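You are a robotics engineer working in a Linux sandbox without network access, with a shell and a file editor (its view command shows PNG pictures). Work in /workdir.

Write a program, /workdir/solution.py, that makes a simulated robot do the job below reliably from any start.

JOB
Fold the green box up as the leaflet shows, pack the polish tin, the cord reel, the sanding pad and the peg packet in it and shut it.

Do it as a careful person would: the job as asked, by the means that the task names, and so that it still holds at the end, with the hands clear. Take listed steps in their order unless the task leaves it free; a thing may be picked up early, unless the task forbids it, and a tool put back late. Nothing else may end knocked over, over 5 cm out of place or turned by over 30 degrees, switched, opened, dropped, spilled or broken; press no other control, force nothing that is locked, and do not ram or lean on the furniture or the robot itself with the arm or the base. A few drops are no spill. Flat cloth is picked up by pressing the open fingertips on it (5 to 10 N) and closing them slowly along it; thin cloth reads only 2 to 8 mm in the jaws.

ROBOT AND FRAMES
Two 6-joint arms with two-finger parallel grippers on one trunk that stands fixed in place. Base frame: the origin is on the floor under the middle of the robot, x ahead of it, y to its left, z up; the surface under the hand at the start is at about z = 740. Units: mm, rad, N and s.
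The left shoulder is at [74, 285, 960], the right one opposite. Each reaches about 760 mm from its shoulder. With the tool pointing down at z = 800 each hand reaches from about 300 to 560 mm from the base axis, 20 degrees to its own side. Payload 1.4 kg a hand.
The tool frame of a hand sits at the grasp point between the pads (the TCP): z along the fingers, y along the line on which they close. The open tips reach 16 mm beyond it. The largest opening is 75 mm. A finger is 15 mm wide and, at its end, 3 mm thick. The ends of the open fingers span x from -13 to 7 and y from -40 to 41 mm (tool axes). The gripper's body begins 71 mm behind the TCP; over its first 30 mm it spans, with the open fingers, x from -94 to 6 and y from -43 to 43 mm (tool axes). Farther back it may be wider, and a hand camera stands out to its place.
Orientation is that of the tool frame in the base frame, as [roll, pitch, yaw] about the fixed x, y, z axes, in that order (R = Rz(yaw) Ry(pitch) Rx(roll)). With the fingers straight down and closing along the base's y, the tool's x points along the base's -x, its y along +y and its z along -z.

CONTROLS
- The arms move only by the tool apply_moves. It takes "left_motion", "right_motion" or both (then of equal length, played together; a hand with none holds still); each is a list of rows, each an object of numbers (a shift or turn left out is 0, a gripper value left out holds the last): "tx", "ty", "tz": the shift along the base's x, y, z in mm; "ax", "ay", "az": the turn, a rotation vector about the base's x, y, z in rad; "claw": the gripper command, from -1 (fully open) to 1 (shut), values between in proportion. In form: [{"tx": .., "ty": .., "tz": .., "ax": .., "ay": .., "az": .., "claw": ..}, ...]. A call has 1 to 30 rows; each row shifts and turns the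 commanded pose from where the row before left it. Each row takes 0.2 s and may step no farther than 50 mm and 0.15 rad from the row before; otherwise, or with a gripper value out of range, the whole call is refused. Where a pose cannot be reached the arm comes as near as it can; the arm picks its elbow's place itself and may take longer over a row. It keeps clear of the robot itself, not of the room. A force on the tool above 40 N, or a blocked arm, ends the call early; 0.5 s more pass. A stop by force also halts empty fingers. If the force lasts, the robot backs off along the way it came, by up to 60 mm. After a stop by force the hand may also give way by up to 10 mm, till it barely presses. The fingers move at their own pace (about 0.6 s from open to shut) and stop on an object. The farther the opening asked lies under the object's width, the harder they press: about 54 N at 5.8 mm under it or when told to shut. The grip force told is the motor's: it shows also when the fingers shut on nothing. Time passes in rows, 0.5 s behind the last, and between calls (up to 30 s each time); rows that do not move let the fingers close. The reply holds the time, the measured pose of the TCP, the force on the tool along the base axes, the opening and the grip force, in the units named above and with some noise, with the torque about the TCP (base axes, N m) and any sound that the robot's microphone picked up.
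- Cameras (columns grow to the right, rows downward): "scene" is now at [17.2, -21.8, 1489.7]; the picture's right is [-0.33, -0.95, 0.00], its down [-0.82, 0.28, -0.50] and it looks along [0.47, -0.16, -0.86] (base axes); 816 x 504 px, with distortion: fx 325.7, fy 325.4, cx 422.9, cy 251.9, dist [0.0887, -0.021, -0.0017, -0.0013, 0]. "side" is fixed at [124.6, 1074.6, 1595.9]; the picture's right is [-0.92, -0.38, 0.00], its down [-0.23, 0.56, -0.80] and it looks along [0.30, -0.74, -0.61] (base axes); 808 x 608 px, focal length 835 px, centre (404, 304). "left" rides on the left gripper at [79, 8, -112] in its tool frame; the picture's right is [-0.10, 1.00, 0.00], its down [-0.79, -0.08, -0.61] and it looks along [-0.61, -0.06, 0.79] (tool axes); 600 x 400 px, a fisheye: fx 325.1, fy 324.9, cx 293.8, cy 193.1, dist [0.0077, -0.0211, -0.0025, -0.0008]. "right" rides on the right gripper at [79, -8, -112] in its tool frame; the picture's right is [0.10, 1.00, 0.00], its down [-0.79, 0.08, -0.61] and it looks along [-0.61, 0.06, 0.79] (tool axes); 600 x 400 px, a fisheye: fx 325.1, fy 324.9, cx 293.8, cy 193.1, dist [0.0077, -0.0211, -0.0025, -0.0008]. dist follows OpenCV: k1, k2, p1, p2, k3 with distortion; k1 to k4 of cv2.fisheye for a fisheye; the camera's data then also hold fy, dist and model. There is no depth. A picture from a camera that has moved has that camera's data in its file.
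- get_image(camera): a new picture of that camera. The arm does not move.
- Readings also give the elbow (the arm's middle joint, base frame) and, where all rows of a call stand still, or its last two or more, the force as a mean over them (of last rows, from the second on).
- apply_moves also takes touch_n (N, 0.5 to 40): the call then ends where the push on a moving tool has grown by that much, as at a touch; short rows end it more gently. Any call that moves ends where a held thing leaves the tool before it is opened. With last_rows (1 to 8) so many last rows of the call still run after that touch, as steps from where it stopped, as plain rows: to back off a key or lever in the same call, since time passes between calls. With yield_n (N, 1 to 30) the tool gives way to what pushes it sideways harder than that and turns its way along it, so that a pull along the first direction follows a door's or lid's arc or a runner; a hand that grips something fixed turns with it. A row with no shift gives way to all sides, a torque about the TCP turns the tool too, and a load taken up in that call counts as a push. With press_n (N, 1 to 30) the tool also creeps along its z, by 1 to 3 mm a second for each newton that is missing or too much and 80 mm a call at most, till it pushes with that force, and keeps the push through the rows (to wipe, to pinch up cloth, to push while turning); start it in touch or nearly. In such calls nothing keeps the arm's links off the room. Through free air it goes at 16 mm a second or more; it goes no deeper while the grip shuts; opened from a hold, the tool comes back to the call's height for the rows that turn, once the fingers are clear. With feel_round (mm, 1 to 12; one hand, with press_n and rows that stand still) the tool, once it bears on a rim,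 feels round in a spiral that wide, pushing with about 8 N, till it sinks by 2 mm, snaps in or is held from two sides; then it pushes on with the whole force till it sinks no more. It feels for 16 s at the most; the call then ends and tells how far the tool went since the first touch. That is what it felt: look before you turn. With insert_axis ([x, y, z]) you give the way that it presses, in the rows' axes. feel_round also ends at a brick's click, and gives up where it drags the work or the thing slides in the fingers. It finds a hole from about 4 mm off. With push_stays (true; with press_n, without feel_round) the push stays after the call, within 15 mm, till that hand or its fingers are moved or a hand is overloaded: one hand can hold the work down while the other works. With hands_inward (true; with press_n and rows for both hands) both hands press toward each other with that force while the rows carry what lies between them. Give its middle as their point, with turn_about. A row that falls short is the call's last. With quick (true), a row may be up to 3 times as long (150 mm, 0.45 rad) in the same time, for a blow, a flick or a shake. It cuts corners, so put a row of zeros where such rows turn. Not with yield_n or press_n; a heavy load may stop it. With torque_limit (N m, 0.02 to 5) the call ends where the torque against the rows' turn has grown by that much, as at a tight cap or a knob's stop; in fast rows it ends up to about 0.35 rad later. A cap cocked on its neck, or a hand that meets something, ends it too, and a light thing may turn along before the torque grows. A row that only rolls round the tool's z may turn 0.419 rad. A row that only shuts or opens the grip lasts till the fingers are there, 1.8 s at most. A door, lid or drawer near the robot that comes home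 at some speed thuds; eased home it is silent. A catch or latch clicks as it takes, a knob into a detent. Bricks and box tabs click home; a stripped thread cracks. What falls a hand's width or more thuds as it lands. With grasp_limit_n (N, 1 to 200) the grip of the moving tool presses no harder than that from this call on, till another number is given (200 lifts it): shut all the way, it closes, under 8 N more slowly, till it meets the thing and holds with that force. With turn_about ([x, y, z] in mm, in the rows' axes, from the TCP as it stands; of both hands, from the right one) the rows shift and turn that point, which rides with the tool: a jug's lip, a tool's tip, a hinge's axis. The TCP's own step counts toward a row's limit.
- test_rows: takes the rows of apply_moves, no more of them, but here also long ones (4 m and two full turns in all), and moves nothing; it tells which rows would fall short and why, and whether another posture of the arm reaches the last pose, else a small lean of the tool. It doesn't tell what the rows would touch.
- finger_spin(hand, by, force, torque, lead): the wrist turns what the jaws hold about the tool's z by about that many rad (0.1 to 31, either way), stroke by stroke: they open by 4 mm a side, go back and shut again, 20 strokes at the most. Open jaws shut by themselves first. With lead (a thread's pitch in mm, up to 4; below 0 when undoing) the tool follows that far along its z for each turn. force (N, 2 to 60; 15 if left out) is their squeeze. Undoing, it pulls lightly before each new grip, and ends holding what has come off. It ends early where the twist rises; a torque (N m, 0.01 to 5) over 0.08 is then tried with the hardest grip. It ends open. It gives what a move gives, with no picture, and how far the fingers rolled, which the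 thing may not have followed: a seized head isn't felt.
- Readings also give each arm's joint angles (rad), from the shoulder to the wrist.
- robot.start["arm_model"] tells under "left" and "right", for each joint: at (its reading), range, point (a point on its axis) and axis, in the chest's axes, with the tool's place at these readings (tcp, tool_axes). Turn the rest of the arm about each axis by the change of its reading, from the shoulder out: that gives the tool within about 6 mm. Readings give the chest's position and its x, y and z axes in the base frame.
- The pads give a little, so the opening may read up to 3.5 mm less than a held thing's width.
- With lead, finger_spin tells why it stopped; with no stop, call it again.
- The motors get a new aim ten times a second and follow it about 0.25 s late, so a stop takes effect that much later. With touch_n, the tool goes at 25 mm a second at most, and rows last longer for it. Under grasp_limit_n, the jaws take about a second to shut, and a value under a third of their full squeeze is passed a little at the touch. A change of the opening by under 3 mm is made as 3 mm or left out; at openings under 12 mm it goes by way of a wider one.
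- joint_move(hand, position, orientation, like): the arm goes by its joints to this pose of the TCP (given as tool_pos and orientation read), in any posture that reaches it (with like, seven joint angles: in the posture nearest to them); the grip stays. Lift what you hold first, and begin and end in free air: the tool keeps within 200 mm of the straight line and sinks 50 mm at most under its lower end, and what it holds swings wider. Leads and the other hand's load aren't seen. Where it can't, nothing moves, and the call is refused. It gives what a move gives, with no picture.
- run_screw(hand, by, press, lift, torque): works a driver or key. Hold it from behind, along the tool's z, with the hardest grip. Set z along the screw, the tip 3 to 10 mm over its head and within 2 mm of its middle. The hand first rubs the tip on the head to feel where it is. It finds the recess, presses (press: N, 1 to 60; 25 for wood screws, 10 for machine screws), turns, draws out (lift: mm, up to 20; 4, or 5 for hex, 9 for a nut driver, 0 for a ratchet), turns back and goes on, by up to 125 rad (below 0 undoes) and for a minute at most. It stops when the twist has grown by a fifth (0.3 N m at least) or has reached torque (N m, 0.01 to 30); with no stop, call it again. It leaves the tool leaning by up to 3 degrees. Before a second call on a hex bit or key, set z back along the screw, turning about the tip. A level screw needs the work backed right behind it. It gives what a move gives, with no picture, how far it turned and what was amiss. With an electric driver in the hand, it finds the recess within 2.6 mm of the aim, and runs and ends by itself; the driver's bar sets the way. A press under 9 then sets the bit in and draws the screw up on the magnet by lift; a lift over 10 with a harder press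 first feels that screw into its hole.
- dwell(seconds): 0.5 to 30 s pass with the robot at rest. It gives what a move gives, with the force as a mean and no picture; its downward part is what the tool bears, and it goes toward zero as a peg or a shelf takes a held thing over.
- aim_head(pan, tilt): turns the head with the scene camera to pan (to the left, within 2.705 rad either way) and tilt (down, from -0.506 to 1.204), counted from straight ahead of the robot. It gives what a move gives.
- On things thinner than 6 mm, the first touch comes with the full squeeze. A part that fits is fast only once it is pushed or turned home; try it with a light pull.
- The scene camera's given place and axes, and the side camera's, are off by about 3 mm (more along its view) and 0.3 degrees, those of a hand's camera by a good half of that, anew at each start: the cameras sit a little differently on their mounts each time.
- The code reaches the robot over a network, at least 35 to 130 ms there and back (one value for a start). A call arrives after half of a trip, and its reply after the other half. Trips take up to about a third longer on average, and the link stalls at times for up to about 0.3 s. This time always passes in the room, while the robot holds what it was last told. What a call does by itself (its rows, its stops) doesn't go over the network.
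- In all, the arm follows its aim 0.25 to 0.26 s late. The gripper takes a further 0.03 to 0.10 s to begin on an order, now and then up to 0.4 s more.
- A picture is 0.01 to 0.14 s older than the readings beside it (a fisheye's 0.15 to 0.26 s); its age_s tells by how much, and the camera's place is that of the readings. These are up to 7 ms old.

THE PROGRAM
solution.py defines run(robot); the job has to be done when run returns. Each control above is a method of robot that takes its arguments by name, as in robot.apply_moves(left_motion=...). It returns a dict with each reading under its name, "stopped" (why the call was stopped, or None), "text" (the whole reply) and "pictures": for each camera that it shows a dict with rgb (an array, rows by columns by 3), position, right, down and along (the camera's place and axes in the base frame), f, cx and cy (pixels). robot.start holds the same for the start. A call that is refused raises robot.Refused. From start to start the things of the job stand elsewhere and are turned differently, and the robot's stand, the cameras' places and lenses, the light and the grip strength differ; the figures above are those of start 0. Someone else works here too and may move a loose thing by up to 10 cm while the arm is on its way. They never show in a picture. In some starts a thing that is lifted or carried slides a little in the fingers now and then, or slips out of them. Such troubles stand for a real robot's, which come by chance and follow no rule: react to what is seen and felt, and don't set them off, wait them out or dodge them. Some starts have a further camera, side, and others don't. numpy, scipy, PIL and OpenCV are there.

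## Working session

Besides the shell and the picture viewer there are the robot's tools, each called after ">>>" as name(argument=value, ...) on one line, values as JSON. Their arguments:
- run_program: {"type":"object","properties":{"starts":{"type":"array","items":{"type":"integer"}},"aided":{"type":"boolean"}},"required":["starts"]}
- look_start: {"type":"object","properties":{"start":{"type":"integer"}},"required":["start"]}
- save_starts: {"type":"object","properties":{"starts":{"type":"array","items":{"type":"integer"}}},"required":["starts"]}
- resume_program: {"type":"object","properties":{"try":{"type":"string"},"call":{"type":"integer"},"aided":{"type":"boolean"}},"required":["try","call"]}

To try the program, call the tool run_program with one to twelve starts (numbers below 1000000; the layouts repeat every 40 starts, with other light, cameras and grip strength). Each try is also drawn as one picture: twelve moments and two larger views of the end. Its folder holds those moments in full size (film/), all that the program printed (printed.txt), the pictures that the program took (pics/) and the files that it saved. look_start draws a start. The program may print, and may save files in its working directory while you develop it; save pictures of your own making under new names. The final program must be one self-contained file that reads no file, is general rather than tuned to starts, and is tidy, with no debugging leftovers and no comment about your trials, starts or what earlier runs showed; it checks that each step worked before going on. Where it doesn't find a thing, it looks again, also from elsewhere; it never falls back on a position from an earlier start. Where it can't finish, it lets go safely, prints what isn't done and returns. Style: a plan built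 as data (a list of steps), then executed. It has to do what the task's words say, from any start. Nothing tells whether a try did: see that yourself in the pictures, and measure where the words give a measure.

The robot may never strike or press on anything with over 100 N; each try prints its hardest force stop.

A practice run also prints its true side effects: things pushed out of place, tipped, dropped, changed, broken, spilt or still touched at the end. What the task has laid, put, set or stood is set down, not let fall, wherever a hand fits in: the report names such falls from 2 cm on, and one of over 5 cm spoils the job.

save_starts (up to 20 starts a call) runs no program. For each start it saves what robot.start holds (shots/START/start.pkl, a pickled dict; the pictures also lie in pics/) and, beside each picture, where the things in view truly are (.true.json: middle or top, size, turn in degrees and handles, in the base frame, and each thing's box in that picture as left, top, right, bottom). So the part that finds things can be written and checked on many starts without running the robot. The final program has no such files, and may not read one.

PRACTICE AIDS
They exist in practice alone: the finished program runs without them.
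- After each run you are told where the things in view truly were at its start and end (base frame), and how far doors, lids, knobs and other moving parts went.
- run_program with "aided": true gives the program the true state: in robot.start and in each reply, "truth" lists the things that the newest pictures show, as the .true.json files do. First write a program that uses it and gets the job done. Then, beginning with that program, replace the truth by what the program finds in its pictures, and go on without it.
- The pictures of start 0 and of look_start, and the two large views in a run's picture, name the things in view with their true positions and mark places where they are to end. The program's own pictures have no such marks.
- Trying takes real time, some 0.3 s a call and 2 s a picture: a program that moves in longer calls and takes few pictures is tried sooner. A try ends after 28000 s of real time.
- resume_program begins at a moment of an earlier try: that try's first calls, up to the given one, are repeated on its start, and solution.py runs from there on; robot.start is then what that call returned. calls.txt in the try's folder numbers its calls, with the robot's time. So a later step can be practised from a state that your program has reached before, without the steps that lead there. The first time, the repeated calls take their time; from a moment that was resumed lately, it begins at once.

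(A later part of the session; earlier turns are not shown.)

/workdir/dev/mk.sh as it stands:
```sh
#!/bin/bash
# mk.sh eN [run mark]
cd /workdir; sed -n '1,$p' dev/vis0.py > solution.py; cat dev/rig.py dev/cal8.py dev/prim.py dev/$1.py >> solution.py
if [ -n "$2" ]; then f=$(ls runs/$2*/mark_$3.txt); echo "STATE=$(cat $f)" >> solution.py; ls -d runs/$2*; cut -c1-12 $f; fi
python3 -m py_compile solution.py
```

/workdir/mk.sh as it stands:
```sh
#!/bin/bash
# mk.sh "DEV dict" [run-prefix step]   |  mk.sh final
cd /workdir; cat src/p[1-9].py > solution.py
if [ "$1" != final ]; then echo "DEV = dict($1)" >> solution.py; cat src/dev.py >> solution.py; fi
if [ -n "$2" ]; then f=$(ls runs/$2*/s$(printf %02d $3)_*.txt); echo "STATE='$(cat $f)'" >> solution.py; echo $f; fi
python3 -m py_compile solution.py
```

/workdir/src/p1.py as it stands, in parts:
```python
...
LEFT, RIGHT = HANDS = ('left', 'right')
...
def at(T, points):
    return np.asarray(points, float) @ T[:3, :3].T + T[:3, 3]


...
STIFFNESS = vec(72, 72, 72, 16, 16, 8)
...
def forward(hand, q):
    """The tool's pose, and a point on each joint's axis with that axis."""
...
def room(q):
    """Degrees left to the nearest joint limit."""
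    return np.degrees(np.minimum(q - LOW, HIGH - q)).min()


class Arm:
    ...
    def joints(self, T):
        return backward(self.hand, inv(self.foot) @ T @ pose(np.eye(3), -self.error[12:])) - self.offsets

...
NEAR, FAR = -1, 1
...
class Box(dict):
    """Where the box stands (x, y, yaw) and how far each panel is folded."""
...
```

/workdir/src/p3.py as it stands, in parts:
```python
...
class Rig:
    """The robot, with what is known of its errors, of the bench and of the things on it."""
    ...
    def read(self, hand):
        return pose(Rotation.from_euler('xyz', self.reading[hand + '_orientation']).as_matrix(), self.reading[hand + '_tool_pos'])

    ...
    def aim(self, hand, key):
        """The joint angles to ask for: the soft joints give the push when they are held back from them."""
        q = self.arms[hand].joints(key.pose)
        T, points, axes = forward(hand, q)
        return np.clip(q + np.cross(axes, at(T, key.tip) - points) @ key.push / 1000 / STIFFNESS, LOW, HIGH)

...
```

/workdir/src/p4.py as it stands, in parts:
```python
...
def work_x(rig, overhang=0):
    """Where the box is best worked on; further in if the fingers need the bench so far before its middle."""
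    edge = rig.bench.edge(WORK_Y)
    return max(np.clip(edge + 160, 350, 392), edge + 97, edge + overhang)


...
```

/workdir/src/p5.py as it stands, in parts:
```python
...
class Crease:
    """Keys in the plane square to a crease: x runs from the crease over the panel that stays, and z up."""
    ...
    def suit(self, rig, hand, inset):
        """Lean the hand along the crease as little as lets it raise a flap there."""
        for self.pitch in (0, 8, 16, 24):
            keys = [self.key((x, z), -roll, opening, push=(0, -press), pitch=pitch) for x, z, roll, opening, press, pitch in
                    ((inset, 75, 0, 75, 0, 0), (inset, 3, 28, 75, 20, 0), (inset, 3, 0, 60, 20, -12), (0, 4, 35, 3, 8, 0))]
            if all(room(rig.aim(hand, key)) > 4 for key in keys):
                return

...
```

```bash
cd /workdir; cat src/dev.py; cat tmp/fake.py; ls runs | tail -70; ls dev tmp
```

```text
# ================================================================ DEV ONLY
import pickle, base64, zlib, time, traceback
np.set_printoptions(precision=1, suppress=True, linewidth=220)
D = dict(n=0, truth={}, t0=time.time())
KNOWN = ('time:', 'left_', 'right_', 'chest', 'head pan', 'left joints allow', 'right joints allow', 'taken', 'stops so far')
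OLD = {'near': 'left', 'far': 'right'}
def P(*a):
    with open('out.txt', 'a') as f: print(f"[{D['n']}]", *a, file=f)
def tname(n):
    if n == 'tuck': return 'lid flap'
    w = n.split(); return ' '.join([OLD.get(w[0], w[0])] + w[1:]).replace('wing', 'lid wing')
def short(n): return {'front wall': 'FW', 'back wall': 'BW', 'inner wall': 'IW', 'wall top': 'WT'}.get(n) or (''.join(w[0] for w in n.split()) if ' ' in n else n[:3])
def true_box():
    t = D['truth']; b = t.get('green box')
    if not b: return None
    return Box(x=b['centre'][0], y=b['centre'][1], yaw=b['yaw'], **{n: t[tname(n)]['now'] for n in NAMES[1:] if 'now' in t.get(tname(n), {})})
def tstr(rig):
    t = true_box()
    if not t: return ' '.join(f"{short(n)}={rig.box[n]:.0f}" for n in ['x', 'y', 'yaw'] + NAMES if rig.box[n])
    b = rig.box
    return f"at {t['x']:.0f},{t['y']:.0f},{t['yaw']:.0f} err {b['x']-t['x']:.1f},{b['y']-t['y']:.1f},{wrap(b['yaw']-t['yaw']):.1f} " + ' '.join(
        f"{short(n)}={t[n]:.0f}" + (f"({b[n]-t[n]:+.0f})" if abs(b[n] - t[n]) > 4 else '') for n in NAMES[1:] if changed(n, t[n]) or abs(b[n] - t[n]) > 4)
def changed(n, v):
    s = D.setdefault('shown', {})
    if abs(s.get(n, 0) - v) > 2.5: s[n] = v; return True
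_call = Rig.call
def call(self, control, **k):
    D['n'] += 1; r = _call(self, control, **k)
    for t in r.get('truth') or []: D['truth'][t['name'].replace('green box ', '')] = t
    for l in r['text'].split('\n'):
        if l and not any(l.startswith(x) for x in KNOWN) and (control != 'test_rows' or DEV.get('tests')): P('  TEXT', l[:170])
    return r
Rig.call = call
_look = Rig.look
def look(self, name):
    v = _look(self, name)
    if DEV.get('save'):
        pic = dict(v.picture); pic['rgb'] = None
        pickle.dump(dict(picture=pic, T=v.T, balls=v.balls, box=dict(self.box), true=dict(true_box() or {}), truth={k: D['truth'].get(k) for k in THINGS},
                         colour=self.colour(name) if name in self.colours else None, step=D.get('step')), open(f"v{D['n']:04d}_{name}.pkl", 'wb'))
    return v
Rig.look = look
_track = Rig.track
def track(self, *a, **k):
    try: r = _track(self, *a, **k)
    except Trouble:
        P('  LOST', tstr(self))
        if not DEV.get('cheat'): raise
        r = None; self.box = true_box()
    P('  track', ''.join(x[0] for x in a), tstr(self), f"sh={D.get('share', 0):.2f}"); t = true_box()
    if DEV.get('cheat') and t:
        if np.hypot(t['x'] - self.box['x'], t['y'] - self.box['y']) > 9: self.box = self.box.but({n: t[n] for n in ('x', 'y', 'yaw')}); P('  CHEAT place')
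        self.box = self.box.but({n: t[n] if abs(t[n]) > 3 else 0 for n in NAMES[1:] if abs(t[n] - self.box[n]) > 5})
    return r
_follow = Rig.follow
def follow(*a, **k):
    r = _follow(*a, **k); D['share'] = r[1]; return r
Rig.follow = staticmethod(follow)
Rig.track = track
_spot = Rig.spot
def spot(self, name, camera, *a):
    r = _spot(self, name, camera, *a); t = D['truth'].get(name)
    if r is None: P('  spot', name, camera, 'NONE')
    elif t:
        e = r - (*t['centre'][:2], t['yaw']); e[2] = 0 if is_round(name) else wrap(e[2], 180)
        if camera != 'scene' or np.abs(e).max() > 6: P('  spot', name, camera, r, 'err', e)
    return r
Rig.spot = spot
def traced(f):
    def g(rig, *a, **k):
        P(' ', f.__name__, *[x for x in a if isinstance(x, (str, int, float))])
        try: return f(rig, *a, **k)
        except Trouble as e: P('  TROUBLE in', f.__name__, e); raise
    return g
def state(rig): return {k: v for k, v in vars(rig).items() if k not in ('robot', 'reading')}
class U(pickle.Unpickler):
    def find_class(self, m, n): return globals()[n] if n in ('Arm', 'Box', 'Key', 'Bench') else super().find_class(m, n)
def plain(o):
    if isinstance(o, Box): return ('@Box', dict(o))
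    if isinstance(o, (Arm, Key, Bench)): return ('@' + type(o).__name__, plain(vars(o)))
    if isinstance(o, dict): return {k: plain(v) for k, v in o.items()}
    if isinstance(o, list): return [plain(v) for v in o]
    return o
def unplain(o):
    if isinstance(o, tuple) and len(o) == 2 and isinstance(o[0], str) and o[0].startswith('@'):
        if o[0] == '@Box': return Box(o[1])
        x = object.__new__(globals()[o[0][1:]]); vars(x).update(unplain(o[1])); return x
    if isinstance(o, dict): return {k: unplain(v) for k, v in o.items()}
    if isinstance(o, list): return [unplain(v) for v in o]
    return o
def run(robot):
    if 'STATE' in globals():
        st = pickle.loads(zlib.decompress(base64.b64decode(STATE))); D.update(st['D']); D['t0'] = time.time()
        rig = object.__new__(Rig); vars(rig).update(unplain(st['rig'])); rig.robot = robot; rig.reading = {**st['reading'], **robot.start}; first = st['number']
    else:
        rig = Rig(robot); first = 0
    for n in DEV.get('trace', ()): globals()[n] = traced(globals()[n])
    for number, (title, step, *a) in enumerate(PLAN):
        if number < first: continue
        open(f's{number:02d}_{D["n"]}.txt', 'wb').write(base64.b64encode(zlib.compress(pickle.dumps(dict(D=D, rig=plain(state(rig)), number=number,
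             reading={k: v for k, v in rig.reading.items() if k not in ('pictures', 'truth')})))))
        if number > DEV.get('last', 99): break
        P(f"=== {number} {title} t={rig.reading['time']:.0f} real={time.time()-D['t0']:.0f}"); D['step'] = title
        def logged(rig, *a):
            try: return step(rig, *a)
            except (Trouble, robot.Refused) as e: P('  TROUBLE', e); raise
        try: trouble = attempt(rig, logged, *a)
        except Exception: P('CRASH', traceback.format_exc()[-900:]); return
        if step is calibrate:
            P('  cal', len(rig.sightings), *[rig.arms[h].error for h in HANDS], rig.head_error)
        if step is survey: P('  edge', rig.bench.line, tstr(rig))
        if trouble: P('FAILED', title, trouble); return
    P('END', f"t={rig.reading['time']:.0f} real={time.time()-D['t0']:.0f}")
"""Kinematic dry run: a fake robot that follows its commands; reports joint room per step."""
import sys,pickle,numpy as np
src=''.join(open(f'src/p{i}.py').read() for i in (1,2,3,4,5,9)); exec(src)
st=pickle.load(open('shots/0/start.pkl','rb'))
class Fake:
    Refused=ValueError; start=st
class B:
    def edge(s,y): return EDGE+0*y
    def clearance(s,p): return np.full(np.asarray(p).shape[:-1],500.)
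def trial(x,y,yaw):
    rig=Rig(Fake()); rig.bench=B(); rig.box=Box(x=x,y=y,yaw=yaw); worst={}; cur=[None]; t=[0]
    def call(control,**k):
        for h in HANDS:
            T=rig.command[h]; rig.reading[h+'_tool_pos']=T[:3,3]; rig.reading[h+'_orientation']=Rotation.from_matrix(T[:3,:3]).as_euler('xyz')
            if h+'_motion' in k and control=='apply_moves': rig.reading[h+'_opening']=rig.last[h].opening if rig.last[h].grip and rig.last[h].opening else rig.jaws[h]
        if control=='apply_moves': t[0]+=.2*len([v for n,v in k.items() if 'motion' in n][0])+.6
        if 'stop' in str(cur[0]) or 'lock' in str(cur[0]): rig.sounds+=['c']*2
        return dict(text='',stopped=None)
    rig.call=call; rig.track=lambda *a,**k:None; rig.miss=lambda h,k:np.zeros(3)
    aim=rig.aim
    def aim2(h,key):
        q=rig.arms[h].joints(key.pose); T,p,a=forward(h,q); q=q+np.cross(a,at(T,key.tip)-p)@key.push/1000/STIFFNESS
        m=np.degrees(np.minimum(q-LOW,HIGH-q)); k=(cur[0],h[0])
        if m.min()<worst.get(k,(99,))[0]: worst[k]=(m.min(),m.argmin(),at(inv(rig.box.frame),key.p).round())
        return aim(h,key)
    rig.aim=aim2; globals()['place_box']=lambda *a:None
    for title,step,*a in PLAN[5:]:
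        if step is pack: continue
        cur[0]=title
        try: step(rig,*a)
        except Trouble as e: print('  trouble',title,e)
    print((x,y,yaw),'time',round(t[0]))
    for k,w in worst.items():
        if w[0]<3: print('    ',k,round(w[0],1),'joint',w[1],w[2])
EDGE=190
for a in ((340,-10,4),(340,30,-4),(392,10,0),(405,30,4),(405,30,-4),(405,-10,-4),(405,-10,4),(430,10,0),(490,10,0)): trial(*a)
003_start8
004_start48
004_start8
005_start8
006_start8
007_start8
008_start8
009_start8
010_start8
011_start8
012_start8
013_start8
014_start8
015_start8
016_start8
017_start8
018_start8
019_start8
020_start8
021_start8
022_start8
023_start8
024_start8
025_start8
026_start8
027_start8
028_start8
029_start8
030_start8
031_start8
032_start8
033_start8
034_start8
035_start8
036_start8
037_start8
038_start8
039_start8
040_start48
040_start8
041_start8
042_start8
043_start8
044_start8
045_start8
046_start8
047_start8
048_start8
049_start8
050_start8
051_start8
052_start8
053_start8
054_start8
055_start8
056_start8
057_start8
058_start8
059_start8
060_start8
061_start0
dev:
cal8.py
crop.py
e1.py
e10.py
e11.py
e12.py
e13.py
e14.py
e15.py
e16.py
e17.py
e18.py
e19.py
e2.py
e20.py
e21.py
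e22.py
e23.py
e24.py
e25.py
e26.py
e27.py
e28.py
e29.py
e3.py
e30.py
e31.py
e32.py
e33.py
e34.py
e35.py
e36.py
e37.py
e38.py
e39.py
e4.py
e40.py
e41.py
e5.py
e6.py
e7.py
e8.py
e9.py
lib0.py
lib1.py
mk.sh
mont.py
o.sh
prim.py
rig.py
vis0.py

tmp:
004_start48.pkl
004_start8.pkl
a.png
avg.png
b.png
cal.py
cal2.py
cal3.py
cal4.py
cal5.py
fake.py
ik1.py
ikd.py
lay.py
lay0.png
lay1.png
m.png
m_scene0.png
m_scene1.png
m_side0.png
m_side1.png
poses.pkl
r1.py
rect.py
sag.py
sag2.py
sag3.py
stiff.py
t.py
t1.py
t2.py
t3.py
t4.py
t5.py
```

```bash
cd /workdir; cat dev/prim.py | head -150; python3 tmp/fake.py
```

```text
def straddle(side,d,z,roll,o,D=0,pitch=0,n=None,clamp=False,push=0):
    R=rx(pitch)@lean(180,roll,90*side)
    return K((d,0,z),R,o,(push,0,-D),(-3,np.sign(R[0,1])*o/2,16),n,clamp)
def crease(g,h,W,L,name,side,pitch=0,stages=3,hold=10,last=19,roll=35):
    def S(*a,**k): return straddle(side,*a,**{**k,'pitch':pitch+k.get('pitch',0)})
    def go(*keys,**kw): return g.go({h:list(keys)},W,**kw)
    def log(tag): g.pic(h); g.p(f'   [{g.n}] {tag} open={g.opening(h)} {name}={g.ang(name)} tip={g.tip(h,W)}')
    D=20; d=min(24,68-L); o=min(75,L+d+8)
    go(S(d,75,-2.5,o),step=40); go(S(d,8,-2.5,o),S(d,3,-2.5,o,n=2),S(d,3,-2.5,o,D,n=3))
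    go(S(d,3,-2.5,L+d,D,n=3,clamp=True),grasp_limit_n=16)
    c=g.opening(h)
    go(*[S(d,3,r,c-r*.15,D,n=2,clamp=True) for r in (8,18,28)]); log('rolled')
    g.o[h]=g.opening(h)
    if stages==1:
        go(S(d,3,28,o,10,n=3),S(d,3,10,o),S(d,75,0,o)); log('rest'); return
    go(S(d,3,28,o,10,n=3),S(d,3,-2.5,o,10),S(d,3,-2.5,o,D))
    go(S(d,3,-2.5,g.opening(h)-12,D,n=3,clamp=True),grasp_limit_n=18)
    for i in range(10):
        c=g.opening(h)
        if c<5: break
        go(S(d*min(1,c/50),3,-2.5,max(3,c-8),D,pitch=12*(-1)**i,n=4,clamp=True))
    log(f'wiggled {i}')
    x=g.tip(h,W)[0]; W=W@flat(x,0,0)
    go(S(1.4,3,0,2.8,8,n=3,clamp=True),grasp_limit_n=200); go(S(1.4,4,30,2.8,8,n=6,clamp=True)); log('over')
    g.o[h]=3; go(S(1.4,4,0,2.8,5,n=4,clamp=True),S(1.4,3,0,40,3,n=4),S(1.4,55,0,40)); log('rest')
    if stages==2: return
    d=min(L-4,69-L*np.cos(np.radians(58)))
    go(S(d,55,0,75),S(d,6,0,75),S(d,3,0,75,D,n=3))
    go(S(d,3,0,d+8,D,n=4,push=2),S(d,3,roll,d+2,D,n=3,push=5)); log('up')
    for c in np.linspace(d+2,last,4)[1:]: go(S(d,3,roll,c,D+2,n=3,push=5)); log('down')
    g.wait(hold); log('held')
    go(S(d,3,roll,50,10,n=5),S(d,3,0,75,5,n=3),S(d,75,0,75)); log('rest')

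HINGES={'front wall':('base',(0,-86.5),(-1,0)),'wall top':('front wall',(0,-134.6),(-1,0)),'inner wall':('wall top',(0,-141.4),(-1,0)),
 'back wall':('base',(0,86.5),(1,0)),'lid':('back wall',(0,134.5),(1,0)),'lid flap':('lid',(0,297.5),(1,0))}
for nm,sg in (('left',-1),('right',1)):
    HINGES[nm+' side']=('base',(sg*86.5,0),(0,-sg)); HINGES[nm+' front ear']=(nm+' side',(0,-83.3),(-1,0))
    HINGES[nm+' back ear']=(nm+' side',(0,83.3),(1,0)); HINGES[nm+' lid wing']=('lid',(sg*82,0),(0,-sg))
def panel(name,ang):
    if name=='base': return np.eye(4)
    par,pt,ax=HINGES[name]; R=rv(np.radians(ang.get(name,0))*A(*ax,0)); c=A(*pt,1.4)
    return panel(par,ang)@T_(R,c-R@c)
def at(T,*p): return (T@np.r_[p,1])[:3]
def park(g,h): g.go({h:K((250,400 if h=='left' else -400,950),DOWN,75)},np.eye(4),step=45)
def rise(g,h,z=110):
    T=inv(g.B)@g.true(h); p=at(T,-3,0,16); g.go({h:K((p[0],p[1],z),T[:3,:3])},step=25)
def hold(g,h,u,v,R,N=15,o=60):
    g.go({h:K((u,v,110),R,o,tip=(5,0,16))},step=40)
    g.go({h:[K((u,v,10),R,tip=(5,0,16)),K((u,v,3),R,tip=(5,0,16),n=2),K((u,v,3),R,F=(0,0,-N),tip=(5,0,16),n=3)]})
def ear(g,h,su,sv,R,theta,top=122,wait=8):
    nm=('left' if su<0 else 'right'); name=nm+(' front ear' if sv<0 else ' back ear')
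    def P(a,z=22,off=9):
        T=panel(name,{nm+' side':theta+(8 if 10<a<70 else 0),name:a}); p=at(T,su*(86.5+35),sv*(83.3+45),-off); return K((p[0],p[1],z),R,0)
    g.go({h:P(-25,110)},step=40); g.go({h:P(-25)}); g.look(h,'before')
    g.go({h:[P(a) for a in (0,20,40,60,80,100,top)]},step=8); g.look(h,'pushed'); g.show(h)
    g.wait(wait); g.look(h,'held')
    g.go({h:[P(90),P(55,off=14),P(55,110,14)]},step=15); g.look(h,'rest')

def peg(O,I,F=(0,0),n=None,side=1,clamp=False):
    d=np.subtract(I,O); o=np.hypot(*d); R=lean(0,np.degrees(np.arctan2(d[1],d[0])),90*side)
    return K((I[0],0,I[1]),R,o,(F[0],0,F[1]),(-3,np.sign(R[0,1])*o/2,16),n,clamp)
def tipk(I,tilt,o,F=(0,0),n=None,side=1,clamp=False):
    R=lean(0,tilt,90*side); return K((I[0],0,I[1]),R,o,(F[0],0,F[1]),(-3,np.sign(R[0,1])*o/2,16),n,clamp)
def ear(g,h,su,sv,R,theta,top=150,wait=8):
    nm=('left' if su<0 else 'right'); name=nm+(' front ear' if sv<0 else ' back ear')
    def P(a,z=24,off=8,f=0):
        T=panel(name,{nm+' side':theta,name:a}); p=at(T,su*(86.5+33),sv*(83.3+45),-off); return K((p[0],p[1],z),R,0,F=T[:3,2]*f*A(1,1,0))
    g.go({h:P(-25,100)},step=40); g.go({h:P(-25)})
    g.go({h:[P(a,f=1.5) for a in np.linspace(0,top,8)]},step=10)
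    g.wait(wait); g.look(h,'held')
    g.go({h:[P(115),P(80,off=12),P(80,100,12)]},step=15); g.look(h,'rest')
def away(g,h): 
    rise(g,h); g.go({h:K((0,220 if h=='left' else -220,120),DOWN)},step=40)
def carry(g,h,name,to,spin=0,spin2=0,z=0):
    g.pic('scene'); c=A(*g.truth[name]['centre']); I=np.eye(4); T=(-3,0,8)
    R=lean(0,0,spin); R2=lean(0,0,spin2); up=A(0,0,95); to=A(to[0],to[1],c[2]+z)
    g.go({h:K(c+up,R,75,tip=T)},I,step=40); g.go({h:[K(c,R,tip=T),K(c,R,tip=T,n=5,clamp=True)]},I,grasp_limit_n=15); g.o[h]=w=g.opening(h)
    g.go({h:[K(c+up,R,tip=T),K(to+up,R2,tip=T),K(to+A(0,0,8),R2,tip=T),K(to,R2,tip=T,n=3),K(to,R2,min(75,w+12),tip=T,n=3),K(to+up,R2,tip=T)]},I)

def rise(g,h,z=110):
    T,tip=g.key[h] if h in g.key else (g.true(h),A(0,0,0)); p=T[:3,3]
    g.go({h:[K(p+A(0,0,4),T[:3,:3],tip=tip,n=3),K((p[0],p[1],max(p[2],740+z)),T[:3,:3],tip=tip)]},np.eye(4),step=25)
def chain(a1,a2,a3):
    P=A(0,1.4)
    for L,a in ((48.1,a1),(6.8,a1+a2)): P=P+L*A(-np.cos(np.radians(a)),np.sin(np.radians(a)))
    return P
def sweep(g,h,W,R,name,r=32,start=40,top=175,wait=1,k=0.2,rest=60,push=4):
    def P(a,f=0,off=4.5,dz=0):
        t=np.radians(a); n=A(np.sin(t),0,np.cos(t))
        return K(A(-r*np.cos(t),0,1.4+r*np.sin(t)+dz)-off*n,W[:3,:3].T@g.B[:3,:3]@R,0,F=f*n)
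    def f(a): return 1+max(0,k*np.radians(a-max(rest,.55*a))/r*1000)
    g.go({h:P(start,off=10,dz=75)},W,step=40); g.go({h:P(start,off=10)},W)
    for part in np.array_split(np.linspace(start+10,top,12),3):
        g.go({h:[P(a,f(a)+(push if a>top-1 else 0)) for a in part]},W,step=8); g.show(h,f'{part[-1]:.0f}',W); g.pic(h); g.p('    ',name,g.ang(name))
    if wait: g.wait(wait)
    g.go({h:[P(a,f) for a,f in ((150,3),(125,1),(100,0),(75,0))]+[P(75,dz=60)]},W,step=12); g.look(h,'rest')
def sweep(g,h,W,R,name,r=33,start=40,top=130,wait=10,k=0.2,rest=60,enter=True,leave=True):
    R=W[:3,:3].T@g.B[:3,:3]@R
    def P(a,f=0,off=4.5,d=(0,0,0)):
        t=np.radians(a); n=A(np.sin(t),0,np.cos(t))
        return K(A(-r*np.cos(t),0,1.4+r*np.sin(t))-off*n+d,R,0,F=f*n)
    def f(a): return max(0,k*np.radians(a-max(rest,.55*a))/r*1000)
    if enter: g.go({h:P(start,off=10,d=(0,0,75))},W,step=40); g.go({h:P(start,off=10)},W)
    bias=A(0,0,0); a0=start
    for a in [*np.arange(top,95,-20)[::-1],top]:
        g.go({h:[P(b,f(b),d=bias) for b in np.linspace(a0,a,5)[1:]]},W,step=8); a0=a
        e=P(a).p-g.tip(h,W); bias=bias+.9*e*A(1,0,1); g.pic(h); g.p('    ',g.n,name,a,g.ang(name),e,bias)
    while wait>0: g.wait(min(30,wait)); wait-=30
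    g.go({h:[P(a,f(a)*.5) for a in np.linspace(top,start+15,5)[1:]]},W,step=12)
    if leave: g.go({h:P(start+15,d=(0,0,70))},W)
    g.look(h,'rest')
def sync(g,h):
    T=g.cmd[h]; g.call('joint_move',hand=h,position=T[:3,3].tolist(),orientation=Rot.from_matrix(T[:3,:3]).as_euler('xyz').tolist())
def servo(g,h,W,keys,bias,gain=.9,reps=2,tol=2.5,mask=(1,1,1),cap=25,**kw):
    for i in range(reps):
        ks=[K(k.p+bias,k.R,k.o,k.F,k.tip,k.n,k.clamp) for k in (keys if i==0 else keys[-1:])]
        g.go({h:ks},W,**kw); e=(keys[-1].p-g.tip(h,W,keys[-1].tip))*mask
        bias=np.clip(bias+gain*e,-cap,cap)
        if np.linalg.norm(e)<tol: break
    return bias
def pegO(O,tilt,o,F=(0,0),n=None,side=-1,clamp=False):
    R=lean(0,tilt,90*side); return K((O[0],0,O[1]),R,o,(F[0],0,F[1]),(-3,-np.sign(R[0,1])*o/2,16),n,clamp)
def pegOI(O,I,F=(0,0),**k):
    d=np.subtract(I,O); return pegO(O,np.degrees(np.arctan2(d[1],d[0])),np.hypot(*d),F,**k)
def sweep(g,h,W,R,name,r=33,start=40,top=132,wait=4,k=0.22,rest=60):
    R=W[:3,:3].T@g.B[:3,:3]@R
    def P(a,f=0,off=4.5,d=(0,0,0)):
        t=np.radians(a); n=A(np.sin(t),0,np.cos(t))
        return K(A(-r*np.cos(t),0,1.4+r*np.sin(t))-off*n+d,R,0,F=f*n)
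    def f(a): return max(0,k*np.radians(a-max(rest,.55*a))/r*1000)
    g.go({h:P(start,off=10,d=(0,0,75))},W,step=40); g.go({h:P(start,off=10)},W)
    bias=A(0,0,0); a0=start
    for a in [*np.arange(top,95,-20)[::-1],top,top,top,top]:
        g.go({h:[P(b,f(b),d=bias) for b in np.linspace(a0,a,5 if a>a0 else 3)[1:]]},W,step=8); a0=a
        e=P(a).p-g.tip(h,W); lag=e@P(a,1).F; bias=np.clip(bias+1.3*e*A(1,0,1),-25,25); g.pic(h); g.p('    ',g.n,name,a,g.ang(name),e,bias)
        if a==top and lag<.8: break
    g.wait(wait)
    g.go({h:[P(a,f(a)*.5) for a in np.linspace(top,start+15,5)[1:]]+[P(start+15,d=(0,0,70))]},W,step=12)
    g.look(h,'rest')
def ear(g,h,su,sv,R,theta,top=128,wait=4):
    nm=('left' if su<0 else 'right'); name=nm+(' front ear' if sv<0 else ' back ear')
    def P(a,dz=0,off=7,f=0):
        T=panel(name,{nm+' side':theta,name:a}); return K(at(T,su*(86.5+17),sv*(83.3+40),-off)+A(0,0,dz),R,0,F=T[:3,2]*f*A(1,1,0))
    g.go({h:P(-25,80)},step=40); g.go({h:P(-25)})
    g.go({h:[P(a,f=1.2) for a in np.linspace(0,top,8)]},step=10)
    g.wait(wait); g.look(h,'held')
    g.go({h:[P(100),P(65,off=12),P(65,80,12)]},step=15); g.look(h,'rest')
def pinchup(g,h,W,L,name,side,d,pitch=0):
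    def S(*a,**k): return straddle(side,*a,**{**k,'pitch':pitch+k.get('pitch',0)})
    def go(*keys,**kw): return g.go({h:list(keys)},W,**kw)
(340, -10, 4) time 617
(340, 30, -4) time 616
(392, 10, 0) time 619
     ('raise the far side', 'l') -4.6 joint 2 [66. 40. 75.]
(405, 30, 4) time 620
     ('raise the far side', 'l') -1.9 joint 2 [66. 40.  3.]
(405, 30, -4) time 619
     ('raise the far side', 'l') -4.6 joint 2 [66. 40. 75.]
(405, -10, -4) time 619
     ('raise the far side', 'l') -4.6 joint 2 [66. 40. 75.]
(405, -10, 4) time 622
     ('raise the far side', 'l') -4.6 joint 2 [66. 40. 75.]
(430, 10, 0) time 622
     ('raise the near side', 'l') 1.4 joint 3 [-86.  40.   4.]
     ('raise the far side', 'l') -4.6 joint 2 [66. 40. 75.]
     ('set the far side upright', 'r') -4.6 joint 2 [121. -25.  95.]
(490, 10, 0) time 619
     ('raise the near side', 'l') -12.1 joint 3 [-86.  40.   4.]
     ('raise the far side', 'l') -4.6 joint 2 [66. 40. 75.]
     ('set the far side upright', 'r') -4.6 joint 2 [121. -25.  95.]
     ('fold the far back ear in', 'r') -4.6 joint 2 [ 86. -30. 100.]
     ('fold the far back ear in', 'l') -4.6 joint 2 [128.  83. 100.]
     ('fold the far front ear in', 'l') -4.6 joint 2 [ 86.  30. 100.]
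     ('fold the far front ear in', 'r') -4.6 joint 2 [128. -83. 100.]
     ('raise the front wall', 'r') -7.8 joint 3 [   0. -102.  110.]
     ('raise the far wing', 'l') -4.6 joint 2 [ 58. 230.  75.]
     ('set the far wing upright', 'r') -4.6 joint 2 [  0. 152.  85.]
     ('set the far wing upright', 'l') -4.6 joint 2 [111. 250.  95.]
     ('set the near wing upright', 'r') -4.6 joint 2 [  0. 152.  85.]
```

View /workdir/start0/pics/000_side.png

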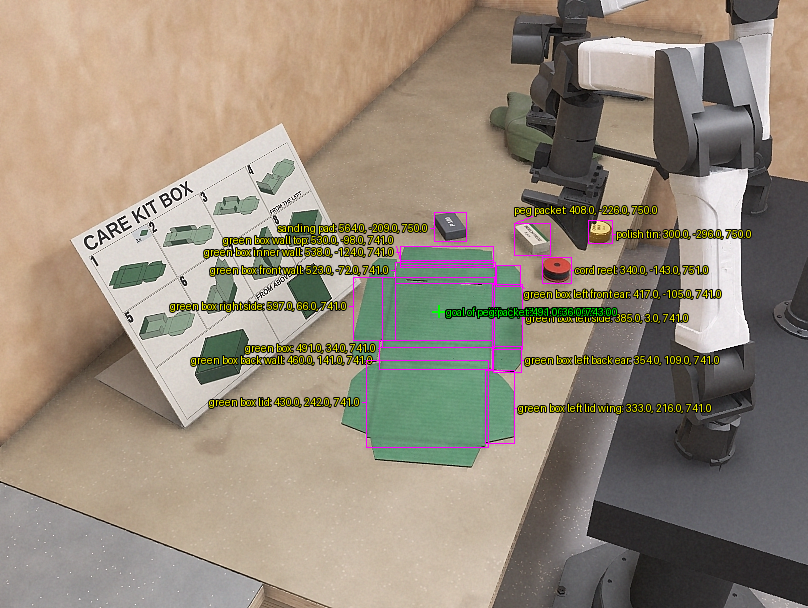

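```bash
cd /workdir; cat > tmp/t6.py <<'E'
import sys,pickle,numpy as np
src=''.join(open(f'src/p{i}.py').read() for i in (1,2,3,4,5,9)); exec(src)
st=pickle.load(open('shots/0/start.pkl','rb'))
class Fake:
    Refused=ValueError; start=st
rig=Rig(Fake())
def m(hand,key):
    q=rig.arms[hand].joints(key.pose); T,p,a=forward(hand,q); q=q+np.cross(a,at(T,key.tip)-p)@key.push/1000/STIFFNESS
    return room(q)
def marg(c,hand,inset,roll,hov=75):
    return min(m(hand,c.key((x,z),-r,o,push=(0,-pr),pitch=pi)) for x,z,r,o,pr,pi in ((inset,hov,0,75,0,0),(inset,3,28,75,20,0),(inset,3,0,60,20,-12),(inset,3,0,60,20,12),(0,4,roll,3,8,0)))
for su in (NEAR,FAR):
  for x in ((392,430,450,480) if su==NEAR else (380,392,405,430)):
    for y,yaw in ((10,0),(-40,0),(60,0),(10,15),(10,-15),(10,30),(10,-30)) if su==NEAR else ((10,0),(-10,4),(-10,-4),(30,0)):
        box=Box(x=x,y=y,yaw=yaw); out=[]
        for hand in HANDS:
            for v in (40,) if hand==LEFT else (-40,):
                out.append(hand[0]+' '+' '.join(f"{marg(Crease(box,su*86.5,v,90+90*su,INWARD[hand],p),hand,20,30,45):5.1f}" for p in (0,8,16,24,32)))
        print(su,x,y,yaw,' | '.join(out))
E
python3 tmp/t6.py
```

```text
-1 392 10 0 l  19.7  26.9  33.9  34.4  29.7 | r  17.0  25.2  33.0  36.9  31.8
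-1 392 -40 0 l  12.0  21.9  31.2  40.4  35.6 | r  22.9  28.9  34.9  31.1  27.3
-1 392 60 0 l  24.6  30.0  33.7  29.4  26.2 | r   7.2  19.1  29.6  39.7  38.5
-1 392 10 15 l  26.1  36.3  39.2  31.4  24.7 | r  12.2  17.0  21.5  25.7  29.7
-1 392 10 -15 l  15.2  19.3  23.0  26.5  29.6 | r  23.9  35.0  42.8  34.7  27.7
-1 392 10 30 l  32.3  43.4  42.6  33.7  26.1 | r   9.3  10.7  11.9  12.6  12.9
-1 392 10 -30 l  12.6  13.5  14.1  14.2  13.9 | r  28.3  40.3  46.7  37.6  29.8
-1 430 10 0 l  10.5  18.5  25.8  32.9  38.5 | r   6.7  16.2  24.6  32.6  40.4
-1 430 -40 0 l  -4.6  11.5  22.0  31.6  41.2 | r  14.7  21.1  27.1  33.0  36.4
-1 430 60 0 l  16.9  22.5  27.7  32.8  35.5 | r  -8.5   6.5  19.6  30.5  41.1
-1 430 10 15 l  17.1  28.2  38.8  38.7  32.1 | r   1.5   7.3  12.2  16.6  20.4
-1 430 10 -15 l   6.0  10.4  14.3  17.7  20.8 | r  14.1  26.5  38.1  41.8  34.8
-1 430 10 30 l  25.6  38.6  49.1  40.0  32.2 | r  -1.4  -0.1   0.8   1.3   1.3
-1 430 10 -30 l   3.6   4.1   4.2   4.0   3.2 | r  21.3  35.2  47.1  43.7  35.7
-1 450 10 0 l   3.9  13.1  20.9  28.2  35.5 | r  -2.6  10.1  19.3  27.7  35.9
-1 450 -40 0 l  -9.4   2.6  16.0  26.3  36.1 | r   9.5  16.3  22.6  28.5  34.4
-1 450 60 0 l  12.1  17.9  23.3  28.5  33.5 | r  -8.9  -5.6  12.6  24.9  35.9
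-1 450 10 15 l  11.0  23.3  34.4  42.9  36.3 | r -13.2  -0.3   5.8  10.6  14.8
-1 450 10 -15 l  -1.0   4.3   8.6  12.3  15.4 | r   6.5  21.2  33.5  45.4  38.9
-1 450 10 30 l  20.0  34.7  47.3  43.7  35.8 | r -14.9 -14.9 -11.2  -9.8  -9.5
-1 450 10 -30 l  -3.6  -3.3  -3.4  -4.0  -5.0 | r  15.8  31.9  44.5  47.3  39.2
-1 480 10 0 l -11.0   1.1  11.8  20.2  27.8 | r -10.6  -8.0   9.0  19.1  28.0
-1 480 -40 0 l  -9.9  -7.0  -0.5  16.6  27.6 | r  -2.6   7.1  14.5  21.0  27.2
-1 480 60 0 l   2.4   9.6  15.7  21.3  26.5 | r  -9.4  -6.3  -3.6  13.6  26.9
-1 480 10 15 l  -6.8  14.0  26.8  38.5  42.9 | r -13.5 -12.3 -11.3  -3.8   3.2
-1 480 10 -15 l -13.8 -12.8  -5.6   0.9   5.1 | r  -6.2  10.4  25.4  38.2  45.4
-1 480 10 30 l   7.2  26.7  41.7  49.7  41.6 | r -15.0 -15.1 -15.5 -16.0 -16.9
-1 480 10 -30 l -15.2 -15.4 -15.9 -16.6 -17.7 | r  -3.6  24.5  40.0  52.3  44.9
1 380 10 0 l  -1.9  24.4  33.9  41.4  48.1 | r  -1.9  13.3  30.4  39.1  46.6
1 380 -10 4 l  -2.0  18.2  32.3  41.4  49.4 | r  -1.9  23.1  32.3  39.3  45.4
1 380 -10 -4 l  -4.6   6.9  28.4  36.8  43.8 | r  -2.0  25.6  35.5  43.5  49.3
1 380 30 0 l  17.8  28.9  36.7  43.3  48.7 | r  -4.6  -1.6  25.0  36.3  44.8
1 392 10 0 l  -1.9  17.1  30.6  38.7  45.5 | r  -4.6  -1.6  26.4  36.1  44.0
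1 392 -10 4 l  -4.6  -1.6  28.7  38.6  46.9 | r  -1.8  13.0  28.8  36.4  42.7
1 392 -10 -4 l  -4.6  -1.5  22.3  33.5  40.9 | r  -1.9  20.8  32.4  40.9  48.3
1 392 30 0 l  -1.9  25.2  33.8  40.7  46.8 | r  -4.6  -1.6  12.9  32.9  42.0
1 405 10 0 l  -4.6  -1.5  26.2  35.3  42.5 | r  -4.6  -1.6  14.2  32.3  40.8
1 405 -10 4 l  -4.6  -1.6  20.8  35.1  43.9 | r  -4.6  -1.5  22.5  32.7  39.4
1 405 -10 -4 l  -4.6  -4.6   1.3  28.9  37.4 | r  -4.6  -1.6  28.4  37.8  45.5
1 405 30 0 l  -1.9  17.9  30.2  37.6  43.9 | r  -4.6  -4.6  -1.2  25.4  38.5
1 430 10 0 l  -4.6  -4.6  -1.2  23.3  35.6 | r  -4.6  -4.6  -4.6   9.6  30.8
1 430 -10 4 l  -4.6  -4.6  -1.2  20.3  37.1 | r  -4.6  -4.6  -1.2  15.5  30.7
1 430 -10 -4 l  -4.6  -4.6  -4.6  -0.9  23.0 | r  -4.6  -4.6  -1.2  29.4  39.2
1 430 30 0 l  -4.6  -1.5  12.8  30.1  37.5 | r  -4.6  -4.6  -4.6  -0.9  22.6
```

```bash
cd /workdir; python3 - <<'E'
s=open('src/p5.py').read()
s=s.replace("""        for self.pitch in (0, 8, 16, 24):""","""        for self.pitch in (0, 8, 16, 22, 28):""").replace("room(rig.aim(hand, key)) > 4 for","room(rig.aim(hand, key)) > 16 for")
open('src/p5.py','w').write(s)
s=open('src/p4.py').read()
s=s.replace("np.clip(edge + 160, 350, 392)","np.clip(edge + 160, 350, 385)")
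open('src/p4.py','w').write(s)
E
./mk.sh "save=1,cheat=1,trace=('set_aside','slide','pinch_up','break_crease','sweep','swing_ear','roll_front','raise_lid','push_lid_over','carry')"
```

```text
(no output)
```

>>> run_program(starts=[0,8,4], aided=true)

```text
start 0: the program ran to its end; ended at 614 s after 363 calls; force stops 1, the hardest at 40 N; side effects: none; picture: runs/062_start0/film.png
truly, at the start (base frame, mm): green box middle [491.0, 34.0, 741.0], turned 16.0 degrees; polish tin middle [300.0, -296.0, 750.0], turned -79.0 degrees; green box inside top [491.0, 36.0, 743.0], turned 16.0 degrees; cord reel middle [340.0, -143.0, 751.0], turned 71.0 degrees; sanding pad middle [564.0, -209.0, 750.0], turned -50.0 degrees; peg packet middle [408.0, -226.0, 750.0], turned 135.0 degrees; green box left side middle [385.0, 3.0, 741.0], turned to 0.0 degrees (shut 90.0, open 0.0); green box left back ear middle [354.0, 109.0, 741.0], turned to 0.0 degrees (shut 90.0, open 0.0); green box left front ear middle [417.0, -105.0, 741.0], turned to -0.0 degrees (shut 90.0, open 0.0); green box left lid wing middle [333.0, 216.0, 741.0], turned to 0.0 degrees (shut 90.0, open 0.0); green box back wall middle [460.0, 141.0, 741.0], turned to -0.0 degrees (shut 90.0, open 0.0); green box inner wall middle [538.0, -124.0, 741.0], turned to 0.0 degrees (shut 90.0, open 0.0); green box wall top middle [530.0, -98.0, 741.0], turned to -0.0 degrees (shut 90.0, open 0.0); green box front wall middle [523.0, -72.0, 741.0], turned to -0.0 degrees (shut 90.0, open 0.0); green box lid middle [430.0, 242.0, 741.0], turned to 0.0 degrees (shut 90.0, open 0.0); green box right side middle [597.0, 66.0, 741.0], turned to 0.0 degrees (shut 90.0, open 0.0)
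truly, at the end (base frame, mm): green box middle [314.0, 26.0, 741.0], turned -12.0 degrees; polish tin middle [432.0, -336.0, 750.0], turned -79.0 degrees; green box inside top [314.0, 27.0, 743.0], turned -12.0 degrees; cord reel middle [433.0, -423.0, 751.0], turned 71.0 degrees; sanding pad middle [521.0, -333.0, 750.0], turned -2.0 degrees; peg packet middle [353.0, -366.0, 750.0], turned 180.0 degrees; green box inner wall middle [280.0, -136.0, 742.0], turned to 0.1 degrees (shut 90.0, open 0.0); green box wall top middle [285.0, -109.0, 742.0], turned to -0.2 degrees (shut 90.0, open 0.0); green box left front ear middle [196.0, -65.0, 763.0], turned to 0.2 degrees (shut 90.0, open 0.0); green box front wall middle [291.0, -83.0, 742.0], turned to 0.1 degrees (shut 90.0, open 0.0); green box lid flap middle [378.0, 336.0, 742.0], turned to 0.1 degrees (shut 90.0, open 0.0); green box right front ear middle [394.0, -98.0, 767.0], turned to -43.2 degrees (shut 90.0, open 0.0); green box left lid wing middle [260.0, 261.0, 742.0], turned to 0.1 degrees (shut 90.0, open 0.0); green box lid middle [358.0, 238.0, 742.0], turned to -0.2 degrees (shut 90.0, open 0.0); green box left side middle [219.0, 46.0, 763.0], turned to 64.9 degrees (shut 90.0, open 0.0); green box right side middle [396.0, 9.0, 766.0], turned to 95.1 degrees (shut 90.0, open 0.0)
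truly, parts that move: green box left side turns from 90 (shut) to 0 (open) degrees: 0 at the start, 0 to 116.5 on the way, 64.9 at the end; green box left back ear turns from 90 (shut) to 0 (open) degrees: 0 at the start, 0 to 0.1 on the way, 0.1 at the end; green box left front ear turns from 90 (shut) to 0 (open) degrees: -0 at the start, -0 to 0.2 on the way, 0.2 at the end; green box left lid wing turns from 90 (shut) to 0 (open) degrees: 0 at the start, 0 to 0.1 on the way, 0.1 at the end; green box back wall turns from 90 (shut) to 0 (open) degrees: -0 at the start, -0.2 to 2.4 on the way, 0.1 at the end; green box inner wall turns from 90 (shut) to 0 (open) degrees: 0 at the start, 0 to 0.3 on the way, 0.1 at the end; green box wall top turns from 90 (shut) to 0 (open) degrees: -0 at the start, -0.2 to -0 on the way, -0.2 at the end; green box front wall turns from 90 (shut) to 0 (open) degrees: -0 at the start, -0.1 to 0.4 on the way, 0.1 at the end

start 8: the program ran to its end; ended at 463 s after 296 calls; force stops 0; side effects: kit box is still touched; picture: runs/062_start8/film.png
truly, at the start (base frame, mm): green box middle [384.0, -27.0, 741.0], turned 3.0 degrees; polish tin middle [382.0, -286.0, 750.0], turned 178.0 degrees; green box inside top [384.0, -25.0, 743.0], turned 3.0 degrees; cord reel middle [547.0, -278.0, 751.0], turned 79.0 degrees; sanding pad middle [291.0, -368.0, 750.0], turned -25.0 degrees; peg packet middle [245.0, -227.0, 750.0], turned 78.0 degrees; green box left side middle [274.0, -32.0, 741.0], turned to 0.0 degrees (shut 90.0, open 0.0); green box left back ear middle [269.0, 78.0, 741.0], turned to 0.0 degrees (shut 90.0, open 0.0); green box left front ear middle [280.0, -145.0, 741.0], turned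 to -0.0 degrees (shut 90.0, open 0.0); green box back wall middle [379.0, 84.0, 741.0], turned to -0.0 degrees (shut 90.0, open 0.0); green box front wall middle [390.0, -138.0, 741.0], turned to -0.0 degrees (shut 90.0, open 0.0); green box wall top middle [391.0, -165.0, 741.0], turned to -0.0 degrees (shut 90.0, open 0.0); green box left lid wing middle [273.0, 187.0, 741.0], turned to 0.0 degrees (shut 90.0, open 0.0); green box inner wall middle [393.0, -192.0, 741.0], turned to 0.0 degrees (shut 90.0, open 0.0); green box right side middle [495.0, -21.0, 741.0], turned to 0.0 degrees (shut 90.0, open 0.0); green box lid middle [374.0, 189.0, 741.0], turned to 0.0 degrees (shut 90.0, open 0.0)
truly, at the end (base frame, mm): green box middle [313.0, 14.0, 741.0], turned -9.0 degrees; polish tin middle [427.0, -450.0, 750.0], turned 179.0 degrees; green box inside top [313.0, 16.0, 743.0], turned -9.0 degrees; cord reel middle [535.0, -331.0, 751.0], turned 80.0 degrees; sanding pad middle [291.0, -368.0, 750.0], turned -25.0 degrees; peg packet middle [427.0, -361.0, 750.0], turned 0.0 degrees; green box back wall middle [330.0, 124.0, 741.0], turned to 0.1 degrees (shut 90.0, open 0.0); green box right side middle [396.0, 1.0, 766.0], turned to 95.3 degrees (shut 90.0, open 0.0); green box left side middle [217.0, 30.0, 763.0], turned to 63.8 degrees (shut 90.0, open 0.0); green box left front ear middle [199.0, -81.0, 763.0], turned to 0.3 degrees (shut 90.0, open 0.0); green box left back ear middle [234.0, 138.0, 763.0], turned to -0.5 degrees (shut 90.0, open 0.0); green box right back ear middle [430.0, 99.0, 767.0], turned to -43.6 degrees (shut 90.0, open 0.0); green box lid middle [347.0, 228.0, 742.0], turned to -0.1 degrees (shut 90.0, open 0.0); green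 box front wall middle [295.0, -95.0, 742.0], turned to 0.1 degrees (shut 90.0, open 0.0); green box wall top middle [291.0, -122.0, 742.0], turned to -0.1 degrees (shut 90.0, open 0.0); green box right front ear middle [399.0, -105.0, 767.0], turned to -43.6 degrees (shut 90.0, open 0.0)
truly, parts that move: green box left side turns from 90 (shut) to 0 (open) degrees: 0 at the start, 0 to 114.4 on the way, 63.8 at the end; green box left back ear turns from 90 (shut) to 0 (open) degrees: 0 at the start, -0.7 to 0.2 on the way, -0.5 at the end; green box left front ear turns from 90 (shut) to 0 (open) degrees: -0 at the start, -0 to 0.3 on the way, 0.3 at the end; green box back wall turns from 90 (shut) to 0 (open) degrees: -0 at the start, -0.3 to 2.4 on the way, 0.1 at the end; green box front wall turns from 90 (shut) to 0 (open) degrees: -0 at the start, -0 to 0.5 on the way, 0.1 at the end; green box wall top turns from 90 (shut) to 0 (open) degrees: -0 at the start, -0.2 to -0 on the way, -0.1 at the end; green box left lid wing turns from 90 (shut) to 0 (open) degrees: 0 at the start, 0 to 0.2 on the way, 0.2 at the end; green box inner wall turns from 90 (shut) to 0 (open) degrees: 0 at the start, 0 to 0.2 on the way, 0.1 at the end

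start 4: the program ran to its end; ended at 227 s after 123 calls; force stops 0; side effects: kit box is still touched; picture: runs/062_start4/film.png
truly, at the start (base frame, mm): green box middle [446.0, 99.0, 741.0], turned 24.0 degrees; polish tin middle [434.0, -201.0, 750.0], turned -57.0 degrees; green box inside top [445.0, 101.0, 743.0], turned 24.0 degrees; cord reel middle [648.0, -217.0, 751.0], turned -11.0 degrees; sanding pad middle [558.0, -149.0, 750.0], turned -65.0 degrees; peg packet middle [492.0, -350.0, 750.0], turned 159.0 degrees; green box left back ear middle [301.0, 156.0, 741.0], turned to 0.0 degrees (shut 90.0, open 0.0); green box left side middle [345.0, 55.0, 741.0], turned to 0.0 degrees (shut 90.0, open 0.0); green box left lid wing middle [266.0, 260.0, 741.0], turned to 0.0 degrees (shut 90.0, open 0.0); green box back wall middle [402.0, 201.0, 741.0], turned to -0.0 degrees (shut 90.0, open 0.0); green box left front ear middle [390.0, -48.0, 741.0], turned to -0.0 degrees (shut 90.0, open 0.0); green box lid middle [359.0, 297.0, 741.0], turned to -0.0 degrees (shut 90.0, open 0.0); green box front wall middle [490.0, -2.0, 741.0], turned to -0.0 degrees (shut 90.0, open 0.0); green box wall top middle [501.0, -27.0, 741.0], turned to -0.0 degrees (shut 90.0, open 0.0); green box right back ear middle [503.0, 244.0, 741.0], turned to 0.0 degrees (shut 90.0, open 0.0); green box inner wall middle [512.0, -52.0, 741.0], turned to -0.0 degrees (shut 90.0, open 0.0)
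truly, at the end (base frame, mm): green box middle [457.0, 17.0, 742.0], turned 3.0 degrees; polish tin middle [440.0, -409.0, 750.0], turned -57.0 degrees; green box inside top [457.0, 19.0, 743.0], turned 3.0 degrees; cord reel middle [590.0, -333.0, 751.0], turned -10.0 degrees; sanding pad middle [518.0, -436.0, 750.0], turned 0.0 degrees; peg packet middle [492.0, -350.0, 750.0], turned 159.0 degrees; green box lid flap middle [439.0, 334.0, 742.0], turned to 0.8 degrees (shut 90.0, open 0.0); green box lid middle [445.0, 233.0, 741.0], turned to 0.0 degrees (shut 90.0, open 0.0); green box front wall middle [463.0, -94.0, 742.0], turned to 0.2 degrees (shut 90.0, open 0.0); green box wall top middle [465.0, -121.0, 742.0], turned to -0.2 degrees (shut 90.0, open 0.0); green box left lid wing middle [344.0, 230.0, 742.0], turned to 1.1 degrees (shut 90.0, open 0.0); green box inner wall middle [466.0, -148.0, 742.0], turned to 0.2 degrees (shut 90.0, open 0.0); green box left side middle [346.0, 11.0, 742.0], turned to 0.0 degrees (shut 90.0, open 0.0); green box right lid wing middle [545.0, 242.0, 742.0], turned to 0.5 degrees (shut 90.0, open 0.0); green box left front ear middle [353.0, -101.0, 742.0], turned to 0.1 degrees (shut 90.0, open 0.0); green box right side middle [567.0, 23.0, 742.0], turned to 0.1 degrees (shut 90.0, open 0.0)
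truly, parts that move: green box left back ear turns from 90 (shut) to 0 (open) degrees: 0 at the start, 0 to 0.1 on the way, 0.1 at the end; green box left side turns from 90 (shut) to 0 (open) degrees: 0 at the start, 0 to 0 on the way, 0 at the end; green box left lid wing turns from 90 (shut) to 0 (open) degrees: 0 at the start, 0 to 1.2 on the way, 1.1 at the end; green box back wall turns from 90 (shut) to 0 (open) degrees: -0 at the start, -0.1 to -0 on the way, -0 at the end; green box left front ear turns from 90 (shut) to 0 (open) degrees: -0 at the start, -0 to 0.1 on the way, 0.1 at the end; green box lid turns from 90 (shut) to 0 (open) degrees: -0 at the start, -0 to 0.1 on the way, 0 at the end; green box front wall turns from 90 (shut) to 0 (open) degrees: -0 at the start, -0 to 0.3 on the way, 0.2 at the end; green box wall top turns from 90 (shut) to 0 (open) degrees: -0 at the start, -0.3 to -0 on the way, -0.2 at the end
```

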